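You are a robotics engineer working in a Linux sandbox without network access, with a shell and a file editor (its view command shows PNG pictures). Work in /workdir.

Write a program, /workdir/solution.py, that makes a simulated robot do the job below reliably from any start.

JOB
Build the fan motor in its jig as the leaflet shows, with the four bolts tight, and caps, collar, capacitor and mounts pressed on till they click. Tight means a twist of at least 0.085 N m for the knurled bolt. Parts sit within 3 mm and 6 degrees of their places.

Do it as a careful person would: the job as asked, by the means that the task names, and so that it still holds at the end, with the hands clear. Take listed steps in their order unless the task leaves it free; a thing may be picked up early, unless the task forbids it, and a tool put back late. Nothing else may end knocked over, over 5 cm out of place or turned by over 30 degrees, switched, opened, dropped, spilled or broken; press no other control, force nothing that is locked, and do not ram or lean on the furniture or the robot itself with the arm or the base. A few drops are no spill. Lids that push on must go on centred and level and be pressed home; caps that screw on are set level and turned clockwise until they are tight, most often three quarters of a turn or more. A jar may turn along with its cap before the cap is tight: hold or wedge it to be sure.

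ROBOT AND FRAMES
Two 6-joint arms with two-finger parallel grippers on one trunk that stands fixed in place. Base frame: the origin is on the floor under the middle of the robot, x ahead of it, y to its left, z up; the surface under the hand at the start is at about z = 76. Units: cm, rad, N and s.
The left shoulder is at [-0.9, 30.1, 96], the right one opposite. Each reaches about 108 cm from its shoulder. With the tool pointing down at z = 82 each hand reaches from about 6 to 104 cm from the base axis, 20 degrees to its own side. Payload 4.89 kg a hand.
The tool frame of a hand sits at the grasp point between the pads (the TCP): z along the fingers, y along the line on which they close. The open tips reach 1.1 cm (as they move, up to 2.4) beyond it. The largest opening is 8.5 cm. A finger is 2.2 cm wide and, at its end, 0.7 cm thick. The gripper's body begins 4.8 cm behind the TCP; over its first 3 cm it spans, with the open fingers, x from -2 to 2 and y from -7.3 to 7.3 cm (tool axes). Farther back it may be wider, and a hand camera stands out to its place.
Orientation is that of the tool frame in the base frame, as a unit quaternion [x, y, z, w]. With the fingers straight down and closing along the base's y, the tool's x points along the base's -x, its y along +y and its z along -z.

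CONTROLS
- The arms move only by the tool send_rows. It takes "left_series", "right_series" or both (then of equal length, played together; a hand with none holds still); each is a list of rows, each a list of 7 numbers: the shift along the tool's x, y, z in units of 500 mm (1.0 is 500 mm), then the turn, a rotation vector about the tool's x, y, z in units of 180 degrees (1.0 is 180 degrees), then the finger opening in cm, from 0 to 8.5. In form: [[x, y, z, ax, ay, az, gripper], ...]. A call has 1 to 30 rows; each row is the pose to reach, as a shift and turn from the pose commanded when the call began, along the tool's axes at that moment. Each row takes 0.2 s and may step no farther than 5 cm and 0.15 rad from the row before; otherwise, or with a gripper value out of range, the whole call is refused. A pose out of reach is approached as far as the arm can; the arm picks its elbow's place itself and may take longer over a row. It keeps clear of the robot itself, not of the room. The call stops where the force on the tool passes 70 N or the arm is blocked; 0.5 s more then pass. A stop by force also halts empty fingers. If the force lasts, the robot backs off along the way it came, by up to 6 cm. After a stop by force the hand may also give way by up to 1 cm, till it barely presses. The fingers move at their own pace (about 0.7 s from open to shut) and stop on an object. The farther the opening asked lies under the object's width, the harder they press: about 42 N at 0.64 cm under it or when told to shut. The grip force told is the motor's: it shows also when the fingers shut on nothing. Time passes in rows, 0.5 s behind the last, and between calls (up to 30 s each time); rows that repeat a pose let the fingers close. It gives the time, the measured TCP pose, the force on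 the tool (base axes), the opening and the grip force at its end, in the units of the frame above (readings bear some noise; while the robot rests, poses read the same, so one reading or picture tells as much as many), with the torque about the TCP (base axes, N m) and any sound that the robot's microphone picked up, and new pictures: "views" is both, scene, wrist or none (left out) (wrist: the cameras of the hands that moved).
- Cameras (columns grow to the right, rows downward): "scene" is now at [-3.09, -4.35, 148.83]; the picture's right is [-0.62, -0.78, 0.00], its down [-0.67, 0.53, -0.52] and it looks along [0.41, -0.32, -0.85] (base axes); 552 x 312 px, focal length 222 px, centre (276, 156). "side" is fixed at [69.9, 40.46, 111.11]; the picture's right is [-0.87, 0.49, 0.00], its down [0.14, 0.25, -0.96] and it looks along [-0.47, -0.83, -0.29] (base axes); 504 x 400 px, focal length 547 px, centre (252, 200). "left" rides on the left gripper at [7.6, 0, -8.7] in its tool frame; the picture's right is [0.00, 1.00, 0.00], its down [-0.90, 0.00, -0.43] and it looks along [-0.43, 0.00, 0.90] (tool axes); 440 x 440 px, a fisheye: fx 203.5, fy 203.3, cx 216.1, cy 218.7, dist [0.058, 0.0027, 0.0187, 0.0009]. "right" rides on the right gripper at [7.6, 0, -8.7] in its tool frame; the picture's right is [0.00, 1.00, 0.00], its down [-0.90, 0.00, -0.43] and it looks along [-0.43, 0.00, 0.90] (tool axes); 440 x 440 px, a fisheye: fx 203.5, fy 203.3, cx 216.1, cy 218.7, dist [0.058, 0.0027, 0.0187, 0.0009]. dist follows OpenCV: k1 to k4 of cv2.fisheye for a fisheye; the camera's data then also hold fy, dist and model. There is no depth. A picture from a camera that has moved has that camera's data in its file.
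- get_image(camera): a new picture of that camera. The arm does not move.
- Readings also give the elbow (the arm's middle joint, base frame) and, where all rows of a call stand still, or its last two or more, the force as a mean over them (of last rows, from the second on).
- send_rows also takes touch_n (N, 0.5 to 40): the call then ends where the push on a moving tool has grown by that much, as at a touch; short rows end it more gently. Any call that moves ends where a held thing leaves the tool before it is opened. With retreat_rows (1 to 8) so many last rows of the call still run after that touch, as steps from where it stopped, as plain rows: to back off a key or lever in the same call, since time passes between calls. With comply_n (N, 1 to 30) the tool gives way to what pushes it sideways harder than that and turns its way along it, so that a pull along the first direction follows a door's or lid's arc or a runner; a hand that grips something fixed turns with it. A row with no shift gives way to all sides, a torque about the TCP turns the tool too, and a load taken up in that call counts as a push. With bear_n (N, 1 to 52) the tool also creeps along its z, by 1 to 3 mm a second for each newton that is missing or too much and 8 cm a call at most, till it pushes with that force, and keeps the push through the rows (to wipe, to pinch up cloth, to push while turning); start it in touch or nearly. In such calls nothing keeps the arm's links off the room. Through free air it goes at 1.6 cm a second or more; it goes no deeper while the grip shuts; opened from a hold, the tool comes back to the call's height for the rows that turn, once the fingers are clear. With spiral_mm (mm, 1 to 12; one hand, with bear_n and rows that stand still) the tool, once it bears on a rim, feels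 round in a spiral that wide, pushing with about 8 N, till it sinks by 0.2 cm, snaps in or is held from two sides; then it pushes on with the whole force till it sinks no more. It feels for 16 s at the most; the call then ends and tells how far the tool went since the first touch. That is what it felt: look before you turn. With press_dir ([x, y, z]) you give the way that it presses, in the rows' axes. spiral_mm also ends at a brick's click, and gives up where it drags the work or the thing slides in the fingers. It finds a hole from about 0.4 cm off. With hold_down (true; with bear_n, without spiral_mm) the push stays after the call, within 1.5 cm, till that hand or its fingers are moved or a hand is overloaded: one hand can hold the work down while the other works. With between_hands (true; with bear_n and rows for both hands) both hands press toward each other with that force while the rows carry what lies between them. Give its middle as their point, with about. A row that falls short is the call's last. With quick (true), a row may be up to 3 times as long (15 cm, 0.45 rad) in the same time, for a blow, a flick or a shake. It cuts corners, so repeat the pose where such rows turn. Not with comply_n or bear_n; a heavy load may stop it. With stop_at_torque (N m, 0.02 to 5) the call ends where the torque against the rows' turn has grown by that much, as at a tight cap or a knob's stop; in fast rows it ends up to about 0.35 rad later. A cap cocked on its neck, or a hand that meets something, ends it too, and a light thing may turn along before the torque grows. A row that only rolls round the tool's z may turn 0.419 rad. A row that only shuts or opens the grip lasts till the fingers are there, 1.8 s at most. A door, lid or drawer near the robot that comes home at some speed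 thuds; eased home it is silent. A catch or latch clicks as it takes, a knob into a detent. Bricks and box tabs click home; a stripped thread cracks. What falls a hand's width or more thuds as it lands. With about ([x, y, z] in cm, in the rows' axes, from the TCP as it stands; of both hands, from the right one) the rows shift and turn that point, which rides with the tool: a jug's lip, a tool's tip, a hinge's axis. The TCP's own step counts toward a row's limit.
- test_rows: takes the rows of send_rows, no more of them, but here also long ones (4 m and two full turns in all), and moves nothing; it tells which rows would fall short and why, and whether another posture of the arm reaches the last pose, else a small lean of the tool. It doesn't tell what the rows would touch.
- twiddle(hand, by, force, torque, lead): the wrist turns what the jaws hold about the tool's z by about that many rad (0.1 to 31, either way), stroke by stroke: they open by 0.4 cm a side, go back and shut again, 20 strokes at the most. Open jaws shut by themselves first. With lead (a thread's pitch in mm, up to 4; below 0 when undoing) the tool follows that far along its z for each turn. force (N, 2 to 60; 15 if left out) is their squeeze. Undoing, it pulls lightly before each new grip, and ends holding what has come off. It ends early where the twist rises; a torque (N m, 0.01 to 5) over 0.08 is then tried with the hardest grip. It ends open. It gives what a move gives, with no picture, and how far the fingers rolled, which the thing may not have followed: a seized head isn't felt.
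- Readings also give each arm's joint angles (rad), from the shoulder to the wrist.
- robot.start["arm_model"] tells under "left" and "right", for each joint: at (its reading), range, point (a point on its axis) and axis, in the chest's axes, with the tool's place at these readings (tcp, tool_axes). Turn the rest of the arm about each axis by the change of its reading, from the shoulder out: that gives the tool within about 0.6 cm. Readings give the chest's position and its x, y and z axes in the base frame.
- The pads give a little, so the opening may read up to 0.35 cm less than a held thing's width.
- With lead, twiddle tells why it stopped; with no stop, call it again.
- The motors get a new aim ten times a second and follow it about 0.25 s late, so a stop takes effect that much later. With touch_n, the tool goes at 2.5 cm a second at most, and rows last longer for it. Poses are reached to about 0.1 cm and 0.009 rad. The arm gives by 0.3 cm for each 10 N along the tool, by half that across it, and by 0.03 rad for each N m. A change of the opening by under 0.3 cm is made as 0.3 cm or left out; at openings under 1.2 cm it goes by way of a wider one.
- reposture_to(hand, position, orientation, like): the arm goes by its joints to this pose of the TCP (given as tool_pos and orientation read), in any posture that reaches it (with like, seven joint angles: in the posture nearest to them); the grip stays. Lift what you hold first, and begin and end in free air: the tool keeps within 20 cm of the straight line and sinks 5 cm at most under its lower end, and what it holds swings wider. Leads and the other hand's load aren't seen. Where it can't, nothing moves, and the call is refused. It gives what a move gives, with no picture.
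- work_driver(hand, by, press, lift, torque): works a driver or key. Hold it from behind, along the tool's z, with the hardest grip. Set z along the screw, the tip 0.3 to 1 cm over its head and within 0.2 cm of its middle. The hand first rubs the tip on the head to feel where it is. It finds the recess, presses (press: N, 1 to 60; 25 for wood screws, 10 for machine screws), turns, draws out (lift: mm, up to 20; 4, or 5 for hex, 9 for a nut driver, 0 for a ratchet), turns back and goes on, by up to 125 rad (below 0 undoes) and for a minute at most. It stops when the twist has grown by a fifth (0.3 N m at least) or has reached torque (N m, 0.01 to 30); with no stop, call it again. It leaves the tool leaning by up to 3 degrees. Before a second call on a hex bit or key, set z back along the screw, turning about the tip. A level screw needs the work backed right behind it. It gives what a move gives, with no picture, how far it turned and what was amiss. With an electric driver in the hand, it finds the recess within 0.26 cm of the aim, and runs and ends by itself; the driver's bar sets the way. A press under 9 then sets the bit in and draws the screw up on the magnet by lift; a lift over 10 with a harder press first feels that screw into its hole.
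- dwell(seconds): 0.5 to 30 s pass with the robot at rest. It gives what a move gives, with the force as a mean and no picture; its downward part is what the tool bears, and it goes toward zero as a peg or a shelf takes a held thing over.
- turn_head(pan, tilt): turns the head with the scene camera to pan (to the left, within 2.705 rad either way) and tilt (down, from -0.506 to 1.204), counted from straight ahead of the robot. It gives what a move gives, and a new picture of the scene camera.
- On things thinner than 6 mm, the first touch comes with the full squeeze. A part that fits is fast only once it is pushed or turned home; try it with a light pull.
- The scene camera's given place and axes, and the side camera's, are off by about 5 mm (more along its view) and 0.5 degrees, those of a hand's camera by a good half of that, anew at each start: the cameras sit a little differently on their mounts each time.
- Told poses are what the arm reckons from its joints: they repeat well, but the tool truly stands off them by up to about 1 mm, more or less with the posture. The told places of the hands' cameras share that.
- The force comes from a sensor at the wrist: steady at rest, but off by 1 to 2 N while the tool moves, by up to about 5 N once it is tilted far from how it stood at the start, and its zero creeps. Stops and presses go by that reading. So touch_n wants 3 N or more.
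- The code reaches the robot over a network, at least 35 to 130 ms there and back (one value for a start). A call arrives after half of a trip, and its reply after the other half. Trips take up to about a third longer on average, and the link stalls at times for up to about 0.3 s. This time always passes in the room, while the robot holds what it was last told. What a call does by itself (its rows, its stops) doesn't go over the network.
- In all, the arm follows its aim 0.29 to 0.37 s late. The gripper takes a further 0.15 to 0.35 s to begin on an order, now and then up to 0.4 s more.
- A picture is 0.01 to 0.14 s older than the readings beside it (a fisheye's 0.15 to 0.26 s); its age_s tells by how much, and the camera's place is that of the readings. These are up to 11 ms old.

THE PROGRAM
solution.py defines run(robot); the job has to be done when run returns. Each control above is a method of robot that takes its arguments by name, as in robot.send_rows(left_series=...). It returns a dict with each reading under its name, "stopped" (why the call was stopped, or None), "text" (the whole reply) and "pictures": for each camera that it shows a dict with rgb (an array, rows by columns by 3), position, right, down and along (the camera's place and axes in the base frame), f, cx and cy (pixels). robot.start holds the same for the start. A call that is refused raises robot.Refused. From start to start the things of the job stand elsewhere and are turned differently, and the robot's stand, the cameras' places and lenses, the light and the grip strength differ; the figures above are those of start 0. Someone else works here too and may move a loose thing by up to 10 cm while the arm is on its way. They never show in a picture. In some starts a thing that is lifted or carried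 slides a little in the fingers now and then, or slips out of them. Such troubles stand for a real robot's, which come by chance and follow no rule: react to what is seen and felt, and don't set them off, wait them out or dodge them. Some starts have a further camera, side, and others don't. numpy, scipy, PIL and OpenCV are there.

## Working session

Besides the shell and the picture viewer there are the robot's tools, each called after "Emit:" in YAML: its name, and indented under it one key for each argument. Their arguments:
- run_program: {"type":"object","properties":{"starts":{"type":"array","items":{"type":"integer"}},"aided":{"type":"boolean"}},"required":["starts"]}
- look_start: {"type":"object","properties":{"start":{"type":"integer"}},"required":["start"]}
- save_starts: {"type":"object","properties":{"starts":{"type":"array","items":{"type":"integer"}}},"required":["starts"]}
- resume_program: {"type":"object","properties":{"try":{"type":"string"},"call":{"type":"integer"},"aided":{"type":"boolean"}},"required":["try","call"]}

Start 0 reads:
time: 0.0
left_tool_pos: [56.02, -2.56, 107.59]
left_orientation: [0.0, 1.0, 0.0, 0.0]
left_force: [0.0, 0.0, 0.0]
left_ft_torque: [0.0, 0.0, 0.0]
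left_grip_width: 8.51
left_gripper_force: 0.1
left_joint angles: [0.525, 0.4, 0.0, 1.255, 1.656, 1.571, 0.527]
left_elbow: [20.01, 33.11, 135.11]
right_tool_pos: [30.59, -77.86, 107.18]
right_orientation: [0.0, 1.0, 0.0, 0.0]
right_force: [0.0, 0.0, 0.0]
right_ft_torque: [0.0, 0.0, 0.0]
right_grip_width: 8.51
right_gripper_force: 0.1
right_joint angles: [-1.283, -0.173, 0.0, 1.909, 1.737, 1.571, -1.283]
right_elbow: [4.61, -34.8, 137.9]
chest position: [0.0, 0.0, 96.0]
chest axes: [[1.0, -0.0002, 0.0], [0.0002, 1.0, 0.0], [0.0, 0.0, 1.0]]
head pan, tilt: [-0.668, 1.021]
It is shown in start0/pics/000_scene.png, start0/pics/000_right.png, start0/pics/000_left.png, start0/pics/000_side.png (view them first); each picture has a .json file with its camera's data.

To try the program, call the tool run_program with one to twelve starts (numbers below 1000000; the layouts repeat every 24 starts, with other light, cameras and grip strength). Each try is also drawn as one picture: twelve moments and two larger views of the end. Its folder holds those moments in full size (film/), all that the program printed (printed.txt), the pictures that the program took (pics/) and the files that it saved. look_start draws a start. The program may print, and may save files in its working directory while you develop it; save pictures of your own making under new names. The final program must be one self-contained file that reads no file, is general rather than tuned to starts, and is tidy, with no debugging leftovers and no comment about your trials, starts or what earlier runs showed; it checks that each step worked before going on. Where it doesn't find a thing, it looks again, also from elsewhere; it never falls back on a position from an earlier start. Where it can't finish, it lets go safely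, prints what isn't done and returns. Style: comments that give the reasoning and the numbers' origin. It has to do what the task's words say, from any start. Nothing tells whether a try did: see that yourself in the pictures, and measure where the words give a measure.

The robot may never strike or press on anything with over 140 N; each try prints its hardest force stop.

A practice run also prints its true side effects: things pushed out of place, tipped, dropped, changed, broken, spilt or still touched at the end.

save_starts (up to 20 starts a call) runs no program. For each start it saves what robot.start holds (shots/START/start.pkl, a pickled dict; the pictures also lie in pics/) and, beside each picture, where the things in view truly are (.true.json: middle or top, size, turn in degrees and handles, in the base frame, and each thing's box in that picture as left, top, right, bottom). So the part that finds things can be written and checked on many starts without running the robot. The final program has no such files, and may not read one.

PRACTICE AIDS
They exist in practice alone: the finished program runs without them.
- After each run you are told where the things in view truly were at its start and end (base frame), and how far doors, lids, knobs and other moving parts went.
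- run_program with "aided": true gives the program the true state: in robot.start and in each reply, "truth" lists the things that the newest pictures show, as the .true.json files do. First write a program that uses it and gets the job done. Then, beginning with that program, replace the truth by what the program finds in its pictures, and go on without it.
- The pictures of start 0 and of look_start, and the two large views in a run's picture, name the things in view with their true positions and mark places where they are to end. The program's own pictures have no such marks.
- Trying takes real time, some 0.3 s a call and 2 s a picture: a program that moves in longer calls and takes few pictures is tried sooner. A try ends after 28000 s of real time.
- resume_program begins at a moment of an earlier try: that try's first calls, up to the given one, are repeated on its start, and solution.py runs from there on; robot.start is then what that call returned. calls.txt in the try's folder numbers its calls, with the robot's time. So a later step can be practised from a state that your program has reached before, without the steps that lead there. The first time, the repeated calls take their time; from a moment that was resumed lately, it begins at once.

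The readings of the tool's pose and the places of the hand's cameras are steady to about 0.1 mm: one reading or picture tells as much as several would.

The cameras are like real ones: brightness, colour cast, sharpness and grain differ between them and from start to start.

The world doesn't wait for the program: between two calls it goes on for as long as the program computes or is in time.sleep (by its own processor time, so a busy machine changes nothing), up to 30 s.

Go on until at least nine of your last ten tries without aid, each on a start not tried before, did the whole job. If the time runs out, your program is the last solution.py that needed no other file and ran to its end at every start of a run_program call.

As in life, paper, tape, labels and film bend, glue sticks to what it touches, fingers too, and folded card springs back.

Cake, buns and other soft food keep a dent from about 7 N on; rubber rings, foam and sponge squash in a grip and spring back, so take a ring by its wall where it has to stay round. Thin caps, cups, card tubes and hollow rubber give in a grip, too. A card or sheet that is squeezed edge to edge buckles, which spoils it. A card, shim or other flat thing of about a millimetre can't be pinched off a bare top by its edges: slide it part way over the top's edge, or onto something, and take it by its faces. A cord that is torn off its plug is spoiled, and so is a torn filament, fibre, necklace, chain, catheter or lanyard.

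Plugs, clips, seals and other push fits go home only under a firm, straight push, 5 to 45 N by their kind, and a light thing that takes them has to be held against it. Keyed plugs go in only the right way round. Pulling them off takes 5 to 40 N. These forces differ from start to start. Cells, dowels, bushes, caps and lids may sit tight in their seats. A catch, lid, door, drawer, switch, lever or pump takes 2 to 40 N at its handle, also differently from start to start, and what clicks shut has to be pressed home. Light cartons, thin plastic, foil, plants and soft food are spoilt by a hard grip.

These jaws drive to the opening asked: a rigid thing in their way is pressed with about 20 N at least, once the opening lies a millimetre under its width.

```bash
cd /workdir; ls -laR . | head -50; cat start0/pics/*.json; nproc; free -g; python3 -V
```

```text
.:
total 16
drwxr-xr-x  4 agent agent 4096 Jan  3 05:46 .
drwxr-xr-x 22 root  root  4096 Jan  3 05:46 ..
drwxr-xr-x  2 agent agent 4096 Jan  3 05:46 pics
drwxr-xr-x  3 agent agent 4096 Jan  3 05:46 start0

./pics:
total 8
drwxr-xr-x 2 agent agent 4096 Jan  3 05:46 .
drwxr-xr-x 4 agent agent 4096 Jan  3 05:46 ..

./start0:
total 12
drwxr-xr-x 3 agent agent 4096 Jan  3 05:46 .
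drwxr-xr-x 4 agent agent 4096 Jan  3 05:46 ..
drwxr-xr-x 2 agent agent 4096 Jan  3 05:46 pics

./start0/pics:
total 1128
drwxr-xr-x 2 agent agent   4096 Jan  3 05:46 .
drwxr-xr-x 3 agent agent   4096 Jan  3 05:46 ..
-rw-r--r-- 1 agent agent    265 Jan  1  1970 000_left.json
-rw-r--r-- 1 agent agent 308235 Jan  1  1970 000_left.png
-rw-r--r-- 1 agent agent    266 Jan  1  1970 000_right.json
-rw-r--r-- 1 agent agent 296497 Jan  1  1970 000_right.png
-rw-r--r-- 1 agent agent    197 Jan  1  1970 000_scene.json
-rw-r--r-- 1 agent agent 236957 Jan  1  1970 000_scene.png
-rw-r--r-- 1 agent agent    194 Jan  1  1970 000_side.json
-rw-r--r-- 1 agent agent 280573 Jan  1  1970 000_side.png
{"position": [48.45, -2.61, 116.38], "right": [-0.0003, 1.0, -0.0008], "down": [0.9028, 0.0006, 0.43], "along": [0.43, -0.0006, -0.9028], "f": 203.5, "cx": 216.1, "cy": 218.7, "fy": 203.3, "dist": [0.058, 0.0027, 0.0187, 0.0009], "model": "fisheye", "age_s": 0.191}{"position": [22.97, -77.93, 115.72], "right": [0.0, 1.0, -0.0007], "down": [0.9026, 0.0003, 0.4305], "along": [0.4305, -0.0007, -0.9026], "f": 203.5, "cx": 216.1, "cy": 218.7, "fy": 203.3, "dist": [0.058, 0.0027, 0.0187, 0.0009], "model": "fisheye", "age_s": 0.174}{"position": [-3.09, -4.35, 148.83], "right": [-0.6201, -0.7845, 0.0], "down": [-0.6686, 0.5285, -0.5232], "along": [0.4105, -0.3245, -0.8522], "f": 222.5, "cx": 276.0, "cy": 156.0, "age_s": 0.048}{"position": [69.9, 40.46, 111.11], "right": [-0.8699, 0.4933, 0.0], "down": [0.1431, 0.2524, -0.957], "along": [-0.4721, -0.8324, -0.2901], "f": 546.8, "cx": 252.0, "cy": 200.0, "age_s": 0.052}2
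               total        used        free      shared  buff/cache   available
Mem:               3           0           3           0           0           3
Swap:              0           0           0
Python 3.13.15
```

View /workdir/start0/pics/000_scene.png

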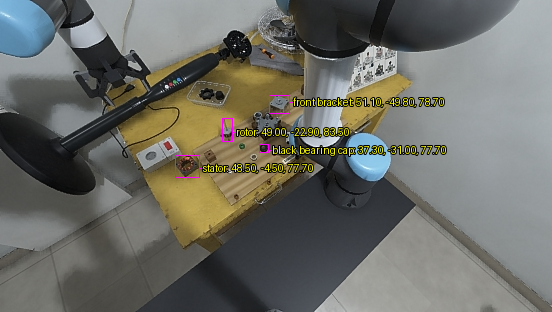

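View /workdir/start0/pics/000_right.png

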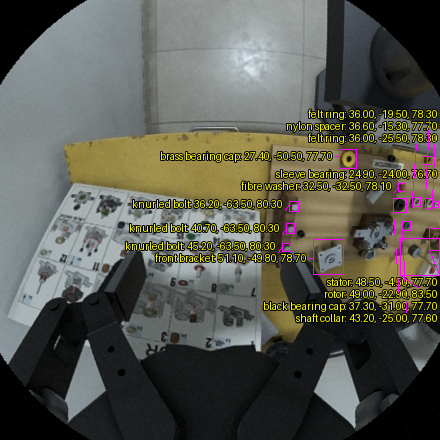

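View /workdir/start0/pics/000_left.png

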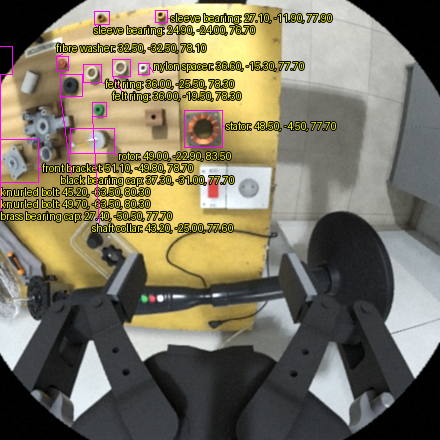

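View /workdir/start0/pics/000_side.png

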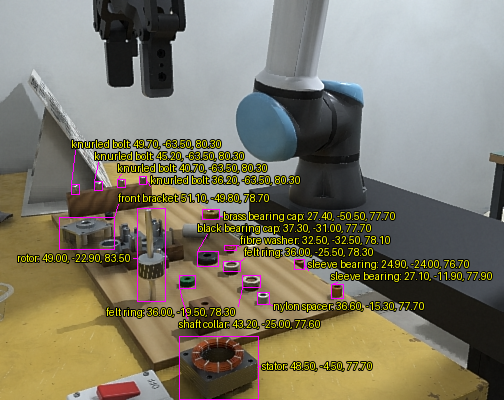

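Emit:
save_starts:
  starts: [0,1,2,3,4,5,6,7,8,9,10,11]

```text
shots/0: start.pkl, pics/000_scene.true.json, pics/000_right.true.json, pics/000_left.true.json, pics/000_side.true.json
shots/1: start.pkl, pics/000_scene.true.json, pics/000_right.true.json, pics/000_left.true.json, pics/000_side.true.json
shots/2: start.pkl, pics/000_scene.true.json, pics/000_right.true.json, pics/000_left.true.json, pics/000_side.true.json
shots/3: start.pkl, pics/000_scene.true.json, pics/000_right.true.json, pics/000_left.true.json, pics/000_side.true.json
shots/4: start.pkl, pics/000_scene.true.json, pics/000_right.true.json, pics/000_left.true.json, pics/000_side.true.json
shots/5: start.pkl, pics/000_scene.true.json, pics/000_right.true.json, pics/000_left.true.json, pics/000_side.true.json
shots/6: start.pkl, pics/000_scene.true.json, pics/000_right.true.json, pics/000_left.true.json, pics/000_side.true.json
shots/7: start.pkl, pics/000_scene.true.json, pics/000_right.true.json, pics/000_left.true.json, pics/000_side.true.json
shots/8: start.pkl, pics/000_scene.true.json, pics/000_right.true.json, pics/000_left.true.json, pics/000_side.true.json
shots/9: start.pkl, pics/000_scene.true.json, pics/000_right.true.json, pics/000_left.true.json, pics/000_side.true.json
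shots/10: start.pkl, pics/000_scene.true.json, pics/000_right.true.json, pics/000_left.true.json, pics/000_side.true.json
shots/11: start.pkl, pics/000_scene.true.json, pics/000_right.true.json, pics/000_left.true.json, pics/000_side.true.json
```

Emit:
look_start:
  start: 1

```text
time: 0.0
left_tool_pos: [65.05, 44.55, 111.56]
left_orientation: [0.0, 1.0, 0.0, 0.0]
left_force: [0.0, 0.0, 0.0]
left_ft_torque: [0.0, 0.0, 0.0]
left_grip_width: 8.53
left_gripper_force: 0.0
left_joint angles: [-0.272, 0.199, 0.0, 1.421, 1.62, 1.571, -0.272]
left_elbow: [14.31, 43.59, 137.7]
right_tool_pos: [56.48, -19.54, 102.82]
right_orientation: [0.0, 1.0, 0.0, 0.001]
right_force: [0.0, 0.0, 0.0]
right_ft_torque: [0.0, 0.0, 0.0]
right_grip_width: 8.53
right_gripper_force: 0.0
right_joint angles: [0.175, 0.141, 0.0, 1.716, 1.857, 1.571, 0.175]
right_elbow: [11.79, -40.3, 138.1]
chest position: [0.01, -0.01, 95.99]
chest axes: [[1.0, 0.0, 0.0], [0.0, 1.0, 0.0], [0.0, 0.0, 1.0]]
pictures: runs/002_start1/pics/000_scene.png, runs/002_start1/pics/000_right.png, runs/002_start1/pics/000_left.png, runs/002_start1/pics/000_side.png
```

```bash
cd /workdir; ls shots/0 shots/0/pics; for f in shots/0/pics/*.true.json; do echo $f; cat $f; echo; done; python3 -c "
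import pickle
d=pickle.load(open('shots/0/start.pkl','rb'))
for k,v in d.items():
    if k=='pictures':
        for c,p in v.items(): print(c,{a:(b if a!='rgb' else b.shape) for a,b in p.items()})
    else: print(k,v)
"; pip list 2>/dev/null
```

```text
shots/0:
pics
start.pkl

shots/0/pics:
000_left.json
000_left.png
000_left.true.json
000_right.json
000_right.png
000_right.true.json
000_scene.json
000_scene.png
000_scene.true.json
000_side.json
000_side.png
000_side.true.json
shots/0/pics/000_left.true.json
{"time_s": 0.0, "things": [{"name": "sleeve bearing", "centre": [24.9, -24.0, 76.7], "size": [1.5, 1.5, 1.4], "yaw": 131.0, "tilt": 0, "foot_top_z": [76.0, 77.4], "box": [94, 11, 109, 24]}, {"name": "felt ring", "centre": [36.0, -25.5, 78.3], "size": [2.5, 2.5, 0.6], "yaw": -90.0, "tilt": 0, "foot_top_z": [78.0, 78.6], "box": [83, 64, 101, 82]}, {"name": "stator", "centre": [48.5, -4.5, 77.7], "size": [6.2, 6.2, 3.4], "yaw": 5.0, "tilt": 0, "foot_top_z": [76.0, 79.4], "box": [184, 110, 222, 147]}, {"name": "rotor", "centre": [49.0, -22.9, 83.5], "size": [3.4, 3.4, 12.7], "yaw": -90.0, "tilt": 0, "foot_top_z": [77.2, 89.9], "box": [70, 128, 114, 153]}, {"name": "nylon spacer", "centre": [36.6, -15.3, 77.7], "size": [1.5, 1.5, 1.0], "yaw": -151.0, "tilt": 0, "foot_top_z": [77.2, 78.2], "box": [138, 63, 149, 74]}, {"name": "fibre washer", "centre": [32.5, -32.5, 78.1], "size": [1.9, 1.9, 0.2], "yaw": -90.0, "tilt": 0, "foot_top_z": [78.0, 78.2], "box": [56, 56, 68, 70]}, {"name": "front bracket", "centre": [51.1, -49.8, 78.7], "size": [6.8, 6.2, 3.1], "yaw": -158.0, "tilt": 0, "foot_top_z": [77.2, 80.3], "box": [-1, 139, 38, 182]}, {"name": "sleeve bearing", "centre": [27.1, -11.9, 77.9], "size": [1.5, 1.5, 1.4], "yaw": -159.0, "tilt": 0, "foot_top_z": [77.2, 78.6], "box":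 [155, 10, 167, 22]}, {"name": "felt ring", "centre": [36.0, -19.5, 78.3], "size": [2.5, 2.5, 0.6], "yaw": -90.0, "tilt": 0, "foot_top_z": [78.0, 78.6], "box": [112, 59, 130, 76]}, {"name": "black bearing cap", "centre": [37.3, -31.0, 77.7], "size": [3.3, 3.3, 1.0], "yaw": -162.0, "tilt": 0, "foot_top_z": [77.2, 78.2], "box": [60, 74, 82, 96]}, {"name": "knurled bolt", "centre": [36.2, -63.5, 80.3], "size": [1.4, 1.4, 6.1], "yaw": -90.0, "tilt": 0, "foot_top_z": [77.3, 83.4]}, {"name": "knurled bolt", "centre": [40.7, -63.5, 80.3], "size": [1.4, 1.4, 6.1], "yaw": -90.0, "tilt": 0, "foot_top_z": [77.3, 83.4]}, {"name": "knurled bolt", "centre": [45.2, -63.5, 80.3], "size": [1.4, 1.4, 6.1], "yaw": -90.0, "tilt": 0, "foot_top_z": [77.3, 83.4], "box": [-38, 144, -31, 152]}, {"name": "knurled bolt", "centre": [49.7, -63.5, 80.3], "size": [1.4, 1.4, 6.1], "yaw": -90.0, "tilt": 0, "foot_top_z": [77.3, 83.4], "box": [-35, 162, -25, 170]}, {"name": "brass bearing cap", "centre": [27.4, -50.5, 77.7], "size": [3.3, 3.3, 1.0], "yaw": -109.0, "tilt": 0, "foot_top_z": [77.2, 78.2], "box": [-12, 46, 12, 74]}, {"name": "shaft collar", "centre": [43.2, -25.0, 77.6], "size": [2.2, 2.2, 0.9], "yaw": -137.0, "tilt": 0, "foot_top_z": [77.2, 78.1], "box": [92, 102, 106, 116]}]}
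shots/0/pics/000_right.true.json
{"time_s": 0.0, "things": [{"name": "sleeve bearing", "centre": [24.9, -24.0, 76.7], "size": [1.5, 1.5, 1.4], "yaw": 131.0, "tilt": 0, "foot_top_z": [76.0, 77.4], "box": [423, 156, 431, 164]}, {"name": "felt ring", "centre": [36.0, -25.5, 78.3], "size": [2.5, 2.5, 0.6], "yaw": -90.0, "tilt": 0, "foot_top_z": [78.0, 78.6], "box": [412, 197, 420, 206]}, {"name": "stator", "centre": [48.5, -4.5, 77.7], "size": [6.2, 6.2, 3.4], "yaw": 5.0, "tilt": 0, "foot_top_z": [76.0, 79.4], "box": [429, 228, 451, 250]}, {"name": "rotor", "centre": [49.0, -22.9, 83.5], "size": [3.4, 3.4, 12.7], "yaw": -90.0, "tilt": 0, "foot_top_z": [77.2, 89.9], "box": [400, 238, 439, 275]}, {"name": "nylon spacer", "centre": [36.6, -15.3, 77.7], "size": [1.5, 1.5, 1.0], "yaw": -151.0, "tilt": 0, "foot_top_z": [77.2, 78.2], "box": [432, 201, 438, 207]}, {"name": "fibre washer", "centre": [32.5, -32.5, 78.1], "size": [1.9, 1.9, 0.2], "yaw": -90.0, "tilt": 0, "foot_top_z": [78.0, 78.2], "box": [398, 183, 405, 191]}, {"name": "front bracket", "centre": [51.1, -49.8, 78.7], "size": [6.8, 6.2, 3.1], "yaw": -158.0, "tilt": 0, "foot_top_z": [77.2, 80.3], "box": [313, 239, 343, 274]}, {"name": "sleeve bearing", "centre": [27.1, -11.9, 77.9], "size": [1.5, 1.5, 1.4], "yaw": -159.0, "tilt": 0, "foot_top_z": [77.2, 78.6]}, {"name": "felt ring", "centre": [36.0, -19.5, 78.3], "size": [2.5, 2.5, 0.6], "yaw": -90.0, "tilt": 0, "foot_top_z": [78.0, 78.6], "box": [425, 198, 433, 208]}, {"name": "black bearing cap", "centre": [37.3, -31.0, 77.7], "size": [3.3, 3.3, 1.0], "yaw": -162.0, "tilt": 0, "foot_top_z": [77.2, 78.2], "box": [393, 198, 406, 212]}, {"name": "knurled bolt", "centre": [36.2, -63.5, 80.3], "size": [1.4, 1.4, 6.1], "yaw": -90.0, "tilt": 0, "foot_top_z": [77.3, 83.4], "box":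 [289, 201, 298, 211]}, {"name": "knurled bolt", "centre": [40.7, -63.5, 80.3], "size": [1.4, 1.4, 6.1], "yaw": -90.0, "tilt": 0, "foot_top_z": [77.3, 83.4], "box": [286, 223, 294, 233]}, {"name": "knurled bolt", "centre": [45.2, -63.5, 80.3], "size": [1.4, 1.4, 6.1], "yaw": -90.0, "tilt": 0, "foot_top_z": [77.3, 83.4], "box": [282, 243, 291, 251]}, {"name": "knurled bolt", "centre": [49.7, -63.5, 80.3], "size": [1.4, 1.4, 6.1], "yaw": -90.0, "tilt": 0, "foot_top_z": [77.3, 83.4]}, {"name": "brass bearing cap", "centre": [27.4, -50.5, 77.7], "size": [3.3, 3.3, 1.0], "yaw": -109.0, "tilt": 0, "foot_top_z": [77.2, 78.2], "box": [339, 149, 356, 168]}, {"name": "shaft collar", "centre": [43.2, -25.0, 77.6], "size": [2.2, 2.2, 0.9], "yaw": -137.0, "tilt": 0, "foot_top_z": [77.2, 78.1], "box": [402, 221, 410, 230]}]}
shots/0/pics/000_scene.true.json
{"time_s": 0.0, "things": [{"name": "sleeve bearing", "centre": [24.9, -24.0, 76.7], "size": [1.5, 1.5, 1.4], "yaw": 131.0, "tilt": 0, "foot_top_z": [76.0, 77.4]}, {"name": "felt ring", "centre": [36.0, -25.5, 78.3], "size": [2.5, 2.5, 0.6], "yaw": -90.0, "tilt": 0, "foot_top_z": [78.0, 78.6]}, {"name": "stator", "centre": [48.5, -4.5, 77.7], "size": [6.2, 6.2, 3.4], "yaw": 5.0, "tilt": 0, "foot_top_z": [76.0, 79.4], "box": [175, 155, 199, 177]}, {"name": "rotor", "centre": [49.0, -22.9, 83.5], "size": [3.4, 3.4, 12.7], "yaw": -90.0, "tilt": 0, "foot_top_z": [77.2, 89.9], "box": [222, 118, 232, 141]}, {"name": "nylon spacer", "centre": [36.6, -15.3, 77.7], "size": [1.5, 1.5, 1.0], "yaw": -151.0, "tilt": 0, "foot_top_z": [77.2, 78.2]}, {"name": "fibre washer", "centre": [32.5, -32.5, 78.1], "size": [1.9, 1.9, 0.2], "yaw": -90.0, "tilt": 0, "foot_top_z": [78.0, 78.2]}, {"name": "front bracket", "centre": [51.1, -49.8, 78.7], "size":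 [6.8, 6.2, 3.1], "yaw": -158.0, "tilt": 0, "foot_top_z": [77.2, 80.3], "box": [269, 95, 289, 113]}, {"name": "sleeve bearing", "centre": [27.1, -11.9, 77.9], "size": [1.5, 1.5, 1.4], "yaw": -159.0, "tilt": 0, "foot_top_z": [77.2, 78.6]}, {"name": "felt ring", "centre": [36.0, -19.5, 78.3], "size": [2.5, 2.5, 0.6], "yaw": -90.0, "tilt": 0, "foot_top_z": [78.0, 78.6]}, {"name": "black bearing cap", "centre": [37.3, -31.0, 77.7], "size": [3.3, 3.3, 1.0], "yaw": -162.0, "tilt": 0, "foot_top_z": [77.2, 78.2], "box": [259, 144, 268, 152]}, {"name": "knurled bolt", "centre": [36.2, -63.5, 80.3], "size": [1.4, 1.4, 6.1], "yaw": -90.0, "tilt": 0, "foot_top_z": [77.3, 83.4]}, {"name": "knurled bolt", "centre": [40.7, -63.5, 80.3], "size": [1.4, 1.4, 6.1], "yaw": -90.0, "tilt": 0, "foot_top_z": [77.3, 83.4]}, {"name": "knurled bolt", "centre": [45.2, -63.5, 80.3], "size": [1.4, 1.4, 6.1], "yaw": -90.0, "tilt": 0, "foot_top_z": [77.3, 83.4]}, {"name": "knurled bolt", "centre": [49.7, -63.5, 80.3], "size": [1.4, 1.4, 6.1], "yaw": -90.0, "tilt": 0, "foot_top_z": [77.3, 83.4]}, {"name": "brass bearing cap", "centre": [27.4, -50.5, 77.7], "size": [3.3, 3.3, 1.0], "yaw": -109.0, "tilt": 0, "foot_top_z": [77.2, 78.2]}, {"name": "shaft collar", "centre": [43.2, -25.0, 77.6], "size": [2.2, 2.2, 0.9], "yaw": -137.0, "tilt": 0, "foot_top_z": [77.2, 78.1]}]}
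shots/0/pics/000_side.true.json
{"time_s": 0.0, "things": [{"name": "sleeve bearing", "centre": [24.9, -24.0, 76.7], "size": [1.5, 1.5, 1.4], "yaw": 131.0, "tilt": 0, "foot_top_z": [76.0, 77.4], "box": [294, 259, 304, 269]}, {"name": "felt ring", "centre": [36.0, -25.5, 78.3], "size": [2.5, 2.5, 0.6], "yaw": -90.0, "tilt": 0, "foot_top_z": [78.0, 78.6], "box": [223, 261, 240, 271]}, {"name": "stator", "centre": [48.5, -4.5, 77.7], "size": [6.2, 6.2, 3.4], "yaw": 5.0, "tilt": 0, "foot_top_z": [76.0, 79.4], "box": [179, 336, 258, 399]}, {"name": "rotor", "centre": [49.0, -22.9, 83.5], "size": [3.4, 3.4, 12.7], "yaw": -90.0, "tilt": 0, "foot_top_z": [77.2, 89.9], "box": [137, 208, 165, 301]}, {"name": "nylon spacer", "centre": [36.6, -15.3, 77.7], "size": [1.5, 1.5, 1.0], "yaw": -151.0, "tilt": 0, "foot_top_z": [77.2, 78.2], "box": [257, 292, 269, 304]}, {"name": "fibre washer", "centre": [32.5, -32.5, 78.1], "size": [1.9, 1.9, 0.2], "yaw": -90.0, "tilt": 0, "foot_top_z": [78.0, 78.2], "box": [224, 245, 236, 250]}, {"name": "front bracket", "centre": [51.1, -49.8, 78.7], "size": [6.8, 6.2, 3.1], "yaw": -158.0, "tilt": 0, "foot_top_z": [77.2, 80.3], "box": [59, 217, 114, 249]}, {"name": "sleeve bearing", "centre": [27.1, -11.9, 77.9], "size": [1.5, 1.5, 1.4], "yaw": -159.0, "tilt": 0, "foot_top_z": [77.2, 78.6], "box": [331, 284, 343, 298]}, {"name": "felt ring", "centre": [36.0, -19.5, 78.3], "size": [2.5, 2.5, 0.6], "yaw": -90.0, "tilt": 0, "foot_top_z": [78.0, 78.6], "box": [242, 275, 260, 287]}, {"name": "black bearing cap", "centre": [37.3, -31.0, 77.7], "size": [3.3, 3.3, 1.0], "yaw": -162.0, "tilt": 0, "foot_top_z": [77.2, 78.2], "box": [197, 251, 218, 266]}, {"name": "knurled bolt", "centre": [36.2, -63.5, 80.3], "size": [1.4, 1.4, 6.1], "yaw": -90.0, "tilt": 0, "foot_top_z":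 [77.3, 83.4], "box": [139, 176, 146, 184]}, {"name": "knurled bolt", "centre": [40.7, -63.5, 80.3], "size": [1.4, 1.4, 6.1], "yaw": -90.0, "tilt": 0, "foot_top_z": [77.3, 83.4], "box": [117, 179, 125, 187]}, {"name": "knurled bolt", "centre": [45.2, -63.5, 80.3], "size": [1.4, 1.4, 6.1], "yaw": -90.0, "tilt": 0, "foot_top_z": [77.3, 83.4], "box": [94, 181, 102, 190]}, {"name": "knurled bolt", "centre": [49.7, -63.5, 80.3], "size": [1.4, 1.4, 6.1], "yaw": -90.0, "tilt": 0, "foot_top_z": [77.3, 83.4], "box": [71, 184, 79, 194]}, {"name": "brass bearing cap", "centre": [27.4, -50.5, 77.7], "size": [3.3, 3.3, 1.0], "yaw": -109.0, "tilt": 0, "foot_top_z": [77.2, 78.2], "box": [202, 209, 219, 219]}, {"name": "shaft collar", "centre": [43.2, -25.0, 77.6], "size": [2.2, 2.2, 0.9], "yaw": -137.0, "tilt": 0, "foot_top_z": [77.2, 78.1], "box": [179, 275, 195, 288]}]}
stopped None
text time: 0.0
left_tool_pos: [56.02, -2.56, 107.59]
left_orientation: [0.0, 1.0, 0.0, 0.0]
left_force: [0.0, 0.0, 0.0]
left_ft_torque: [0.0, 0.0, 0.0]
left_grip_width: 8.51
left_gripper_force: 0.1
left_joint angles: [0.525, 0.4, 0.0, 1.255, 1.656, 1.571, 0.527]
left_elbow: [20.01, 33.11, 135.11]
right_tool_pos: [30.59, -77.86, 107.18]
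right_orientation: [0.0, 1.0, 0.0, 0.0]
right_force: [0.0, 0.0, 0.0]
right_ft_torque: [0.0, 0.0, 0.0]
right_grip_width: 8.51
right_gripper_force: 0.1
right_joint angles: [-1.283, -0.173, 0.0, 1.909, 1.737, 1.571, -1.283]
right_elbow: [4.61, -34.8, 137.9]
chest position: [0.0, 0.0, 96.0]
chest axes: [[1.0, -0.0002, 0.0], [0.0002, 1.0, 0.0], [0.0, 0.0, 1.0]]
head pan, tilt: [-0.668, 1.021]
time 0.0
left_tool_pos [56.02, -2.56, 107.59]
left_orientation [0.0, 1.0, 0.0, 0.0]
left_force [0.0, 0.0, 0.0]
left_ft_torque [0.0, 0.0, 0.0]
left_grip_width 8.51
left_gripper_force 0.1
left_joint angles [0.525, 0.4, 0.0, 1.255, 1.656, 1.571, 0.527]
left_elbow [20.01, 33.11, 135.11]
right_tool_pos [30.59, -77.86, 107.18]
right_orientation [0.0, 1.0, 0.0, 0.0]
right_force [0.0, 0.0, 0.0]
right_ft_torque [0.0, 0.0, 0.0]
right_grip_width 8.51
right_gripper_force 0.1
right_joint angles [-1.283, -0.173, 0.0, 1.909, 1.737, 1.571, -1.283]
right_elbow [4.61, -34.8, 137.9]
chest position [0.0, 0.0, 96.0]
chest axes [[1.0, -0.0002, 0.0], [0.0002, 1.0, 0.0], [0.0, 0.0, 1.0]]
head pan, tilt [-0.668, 1.021]
scene {'position': array([ -3.09,  -4.35, 148.83]), 'right': array([-0.6201, -0.7845,  0.    ]), 'down': array([-0.6686,  0.5285, -0.5232]), 'along': array([ 0.4105, -0.3245, -0.8522]), 'f': 222.5, 'cx': 276.0, 'cy': 156.0, 'age_s': 0.048, 'rgb': (312, 552, 3)}
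right {'position': array([ 22.97, -77.93, 115.72]), 'right': array([ 0.e+00,  1.e+00, -7.e-04]), 'down': array([9.026e-01, 3.000e-04, 4.305e-01]), 'along': array([ 4.305e-01, -7.000e-04, -9.026e-01]), 'f': 203.5, 'cx': 216.1, 'cy': 218.7, 'fy': 203.3, 'dist': array([0.058 , 0.0027, 0.0187, 0.0009]), 'model': 'fisheye', 'age_s': 0.174, 'rgb': (440, 440, 3)}
left {'position': array([ 48.45,  -2.61, 116.38]), 'right': array([-3.e-04,  1.e+00, -8.e-04]), 'down': array([9.028e-01, 6.000e-04, 4.300e-01]), 'along': array([ 4.300e-01, -6.000e-04, -9.028e-01]), 'f': 203.5, 'cx': 216.1, 'cy': 218.7, 'fy': 203.3, 'dist': array([0.058 , 0.0027, 0.0187, 0.0009]), 'model': 'fisheye', 'age_s': 0.191, 'rgb': (440, 440, 3)}
side {'position': array([ 69.9 ,  40.46, 111.11]), 'right': array([-0.8699,  0.4933,  0.    ]), 'down': array([ 0.1431,  0.2524, -0.957 ]), 'along': array([-0.4721, -0.8324, -0.2901]), 'f': 546.8, 'cx': 252.0, 'cy': 200.0, 'age_s': 0.052, 'rgb': (400, 504, 3)}
arm_model {'left': {'at': [0.52604, 0.40055, 0.0, 1.25559, 1.65562, 1.57027, 0.52691], 'range': [[-2.96706, 2.96706], [-1.65806, 1.95477], [0.0, 0.0], [0.03491, 2.86234], [-1.15192, 4.76475], [-2.96706, 2.96706], [-3.05433, 3.05433]], 'point': [[6.0, 42.0, 0.0], [-0.93, 30.07, 0.0], [-0.93, 30.07, 0.0], [19.98, 33.07, 39.14], [53.75, 13.46, 35.8], [47.38, 2.48, 35.8], [56.02, -2.55, 25.8]], 'axis': [[0.0, 0.0, -1.0], [0.5021, 0.8648, 0.0], [0.0, 0.0, 0.0], [0.5021, 0.8648, 0.0], [-0.5021, -0.8648, 0.0], [0.8648, -0.5021, -0.0003], [0.0005, 0.0002, 1.0]], 'slides': [False, False, False, False, False, False, False], 'tcp': [56.01, -2.55, 11.59], 'tool_axes': [[-1.0, -0.0008, 0.0005], [-0.0008, 1.0, -0.0002], [-0.0005, -0.0002, -1.0]]}, 'right': {'at': [-1.28247, -0.17279, 0.0, 1.90974, 1.73713, 1.5708, -1.28247],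 'range': [[-2.96706, 2.96706], [-1.65806, 1.95477], [0.0, 0.0], [0.03491, 2.86234], [-1.15192, 4.76475], [-2.96706, 2.96706], [-3.05433, 3.05433]], 'point': [[6.0, -42.0, 0.0], [19.23, -38.08, 0.0], [19.23, -38.08, 0.0], [4.59, -34.8, 41.87], [15.59, -71.86, 35.38], [27.76, -68.25, 35.38], [30.61, -77.84, 25.39]], 'axis': [[0.0, 0.0, 1.0], [0.9587, 0.2844, 0.0], [0.0, 0.0, 0.0], [0.9587, 0.2844, 0.0], [-0.9587, -0.2844, 0.0], [-0.2844, 0.9587, -0.0002], [0.0, -0.0002, -1.0]], 'slides': [False, False, False, False, False, False, False], 'tcp': [30.61, -77.84, 11.18], 'tool_axes': [[-1.0, 0.0, 0.0], [0.0, 1.0, -0.0002], [0.0, -0.0002, -1.0]]}}
```

View /workdir/runs/002_start1/pics/000_scene.png

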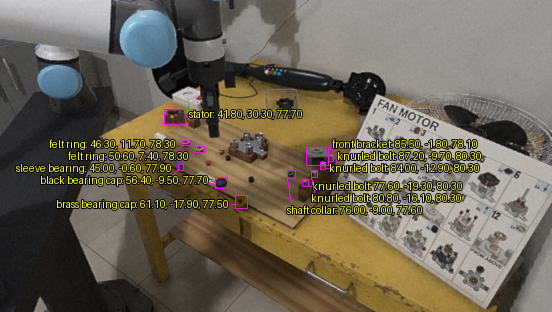

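View /workdir/runs/002_start1/pics/000_side.png

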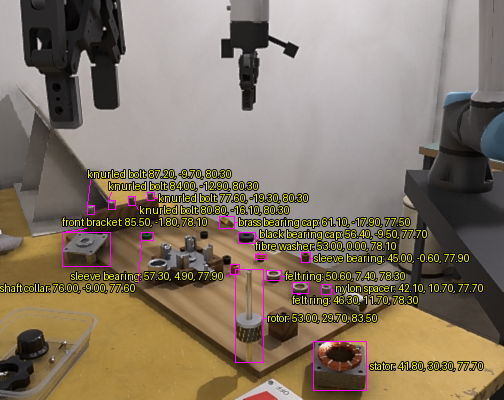

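Emit:
save_starts:
  starts: [12,13,14,15,16,17,18,19,20,21,22,23]

```text
shots/12: start.pkl, pics/000_scene.true.json, pics/000_right.true.json, pics/000_left.true.json, pics/000_side.true.json
shots/13: start.pkl, pics/000_scene.true.json, pics/000_right.true.json, pics/000_left.true.json, pics/000_side.true.json
shots/14: start.pkl, pics/000_scene.true.json, pics/000_right.true.json, pics/000_left.true.json, pics/000_side.true.json
shots/15: start.pkl, pics/000_scene.true.json, pics/000_right.true.json, pics/000_left.true.json, pics/000_side.true.json
shots/16: start.pkl, pics/000_scene.true.json, pics/000_right.true.json, pics/000_left.true.json, pics/000_side.true.json
shots/17: start.pkl, pics/000_scene.true.json, pics/000_right.true.json, pics/000_left.true.json, pics/000_side.true.json
shots/18: start.pkl, pics/000_scene.true.json, pics/000_right.true.json, pics/000_left.true.json, pics/000_side.true.json
shots/19: start.pkl, pics/000_scene.true.json, pics/000_right.true.json, pics/000_left.true.json, pics/000_side.true.json
shots/20: start.pkl, pics/000_scene.true.json, pics/000_right.true.json, pics/000_left.true.json, pics/000_side.true.json
shots/21: start.pkl, pics/000_scene.true.json, pics/000_right.true.json, pics/000_left.true.json, pics/000_side.true.json
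shots/22: start.pkl, pics/000_scene.true.json, pics/000_right.true.json, pics/000_left.true.json, pics/000_side.true.json
shots/23: start.pkl, pics/000_scene.true.json, pics/000_right.true.json, pics/000_left.true.json, pics/000_side.true.json
```

```bash
cd /workdir; mkdir -p tools tmp; python3 -c "
import cv2, scipy, numpy; print(cv2.__version__, scipy.__version__, numpy.__version__)
"; which gcc g++ cc clang; python3 - <<'E'
import pickle, numpy as np, cv2, json,glob
ims=[]
for s in range(12):
    d=pickle.load(open(f'shots/{s}/start.pkl','rb'))
    im=d['pictures']['scene']['rgb'].copy()
    print(s, list(d['pictures']), im.shape, d['left_tool_pos'], d['right_tool_pos'], d['text'].split('\n')[-1], d['pictures']['scene']['position'],d['pictures']['scene']['f'], d['pictures']['left']['f'],d['pictures']['left']['rgb'].shape)
    cv2.putText(im,str(s),(5,20),0,0.7,(255,0,0),2)
    ims.append(im)
M=np.vstack([np.hstack(ims[i:i+3]) for i in range(0,12,3)])
cv2.imwrite('tmp/m.png',M[:,:,::-1])
E
```

```text
4.12.0 1.16.1 2.3.5
0 ['scene', 'right', 'left', 'side'] (312, 552, 3) [56.02, -2.56, 107.59] [30.59, -77.86, 107.18] head pan, tilt: [-0.668, 1.021] [ -3.09  -4.35 148.83] 222.5 203.5 (440, 440, 3)
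1 ['scene', 'right', 'left', 'side'] (312, 552, 3) [65.05, 44.55, 111.56] [56.48, -19.54, 102.82] chest axes: [[1.0, 0.0, 0.0], [0.0, 1.0, 0.0], [0.0, 0.0, 1.0]] [ 58.13 -93.55 145.7 ] 385.9 203.5 (440, 440, 3)
2 ['scene', 'right', 'left', 'side'] (312, 552, 3) [57.85, 30.41, 102.88] [51.09, -23.07, 108.51] chest axes: [[1.0, 0.0, 0.0], [0.0, 1.0, 0.0], [0.0, 0.0, 1.0]] [ 74.41 -79.9  166.91] 382.0 203.5 (440, 440, 3)
3 ['scene', 'right', 'left', 'side'] (312, 552, 3) [56.03, 37.32, 102.72] [58.03, -20.98, 111.92] chest axes: [[1.0, 0.0, 0.0], [0.0, 1.0, 0.0], [0.0, 0.0, 1.0]] [ 76.27  73.87 142.35] 428.6 203.5 (440, 440, 3)
4 ['scene', 'right', 'left', 'side'] (312, 552, 3) [56.59, 31.79, 105.8] [55.17, -10.35, 103.82] chest axes: [[1.0, 0.0004, 0.0], [-0.0004, 1.0, 0.0], [0.0, 0.0, 1.0]] [ 77.57  84.47 142.69] 428.6 203.5 (440, 440, 3)
5 ['scene', 'right', 'left', 'side'] (312, 552, 3) [57.04, 29.25, 109.8] [54.33, -13.85, 108.71] head pan, tilt: [0.204, 0.834] [ -0.63   1.65 150.25] 195.2 203.5 (440, 440, 3)
6 ['scene', 'right', 'left', 'side'] (312, 552, 3) [58.07, 20.48, 109.55] [49.89, -32.52, 111.63] chest axes: [[1.0, 0.0004, 0.0], [-0.0004, 1.0, 0.0], [0.0, 0.0, 1.0]] [ 81.91  57.74 141.39] 397.1 203.5 (440, 440, 3)
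7 ['scene', 'right', 'left', 'side'] (312, 552, 3) [54.77, 11.84, 107.77] [56.69, -36.42, 102.95] chest axes: [[1.0, 0.0004, 0.0], [-0.0004, 1.0, 0.0], [0.0, 0.0, 1.0]] [ 97.09  30.99 162.21] 428.6 203.5 (440, 440, 3)
8 ['scene', 'right', 'left', 'side'] (312, 552, 3) [54.4, 13.54, 106.1] [51.5, -36.41, 103.42] chest axes: [[1.0, 0.0004, 0.0], [-0.0004, 1.0, 0.0], [0.0, 0.0, 1.0]] [  7.1   -5.98 161.43] 428.6 203.5 (440, 440, 3)
9 ['scene', 'right', 'left', 'side'] (312, 552, 3) [64.69, 27.75, 110.56] [59.01, -25.16, 105.87] chest axes: [[1.0, 0.0, 0.0], [0.0, 1.0, 0.0], [0.0, 0.0, 1.0]] [  6.32  15.12 163.99] 338.3 203.5 (440, 440, 3)
10 ['scene', 'right', 'left', 'side'] (312, 552, 3) [69.1, 39.01, 106.85] [60.62, -22.96, 112.48] chest axes: [[1.0, 0.0, 0.0], [0.0, 1.0, 0.0], [0.0, 0.0, 1.0]] [ 74.4  -81.3  169.16] 425.4 203.5 (440, 440, 3)
11 ['scene', 'right', 'left', 'side'] (312, 552, 3) [52.68, 19.03, 103.13] [56.05, -30.81, 106.44] chest axes: [[1.0, 0.0004, 0.0], [-0.0004, 1.0, 0.0], [0.0, 0.0, 1.0]] [  1.52   5.74 148.06] 405.0 203.5 (440, 440, 3)which: no gcc in (/usr/local/sbin:/usr/local/bin:/usr/sbin:/usr/bin:/sbin:/bin)
which: no g++ in (/usr/local/sbin:/usr/local/bin:/usr/sbin:/usr/bin:/sbin:/bin)
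which: no cc in (/usr/local/sbin:/usr/local/bin:/usr/sbin:/usr/bin:/sbin:/bin)
which: no clang in (/usr/local/sbin:/usr/local/bin:/usr/sbin:/usr/bin:/sbin:/bin)
```

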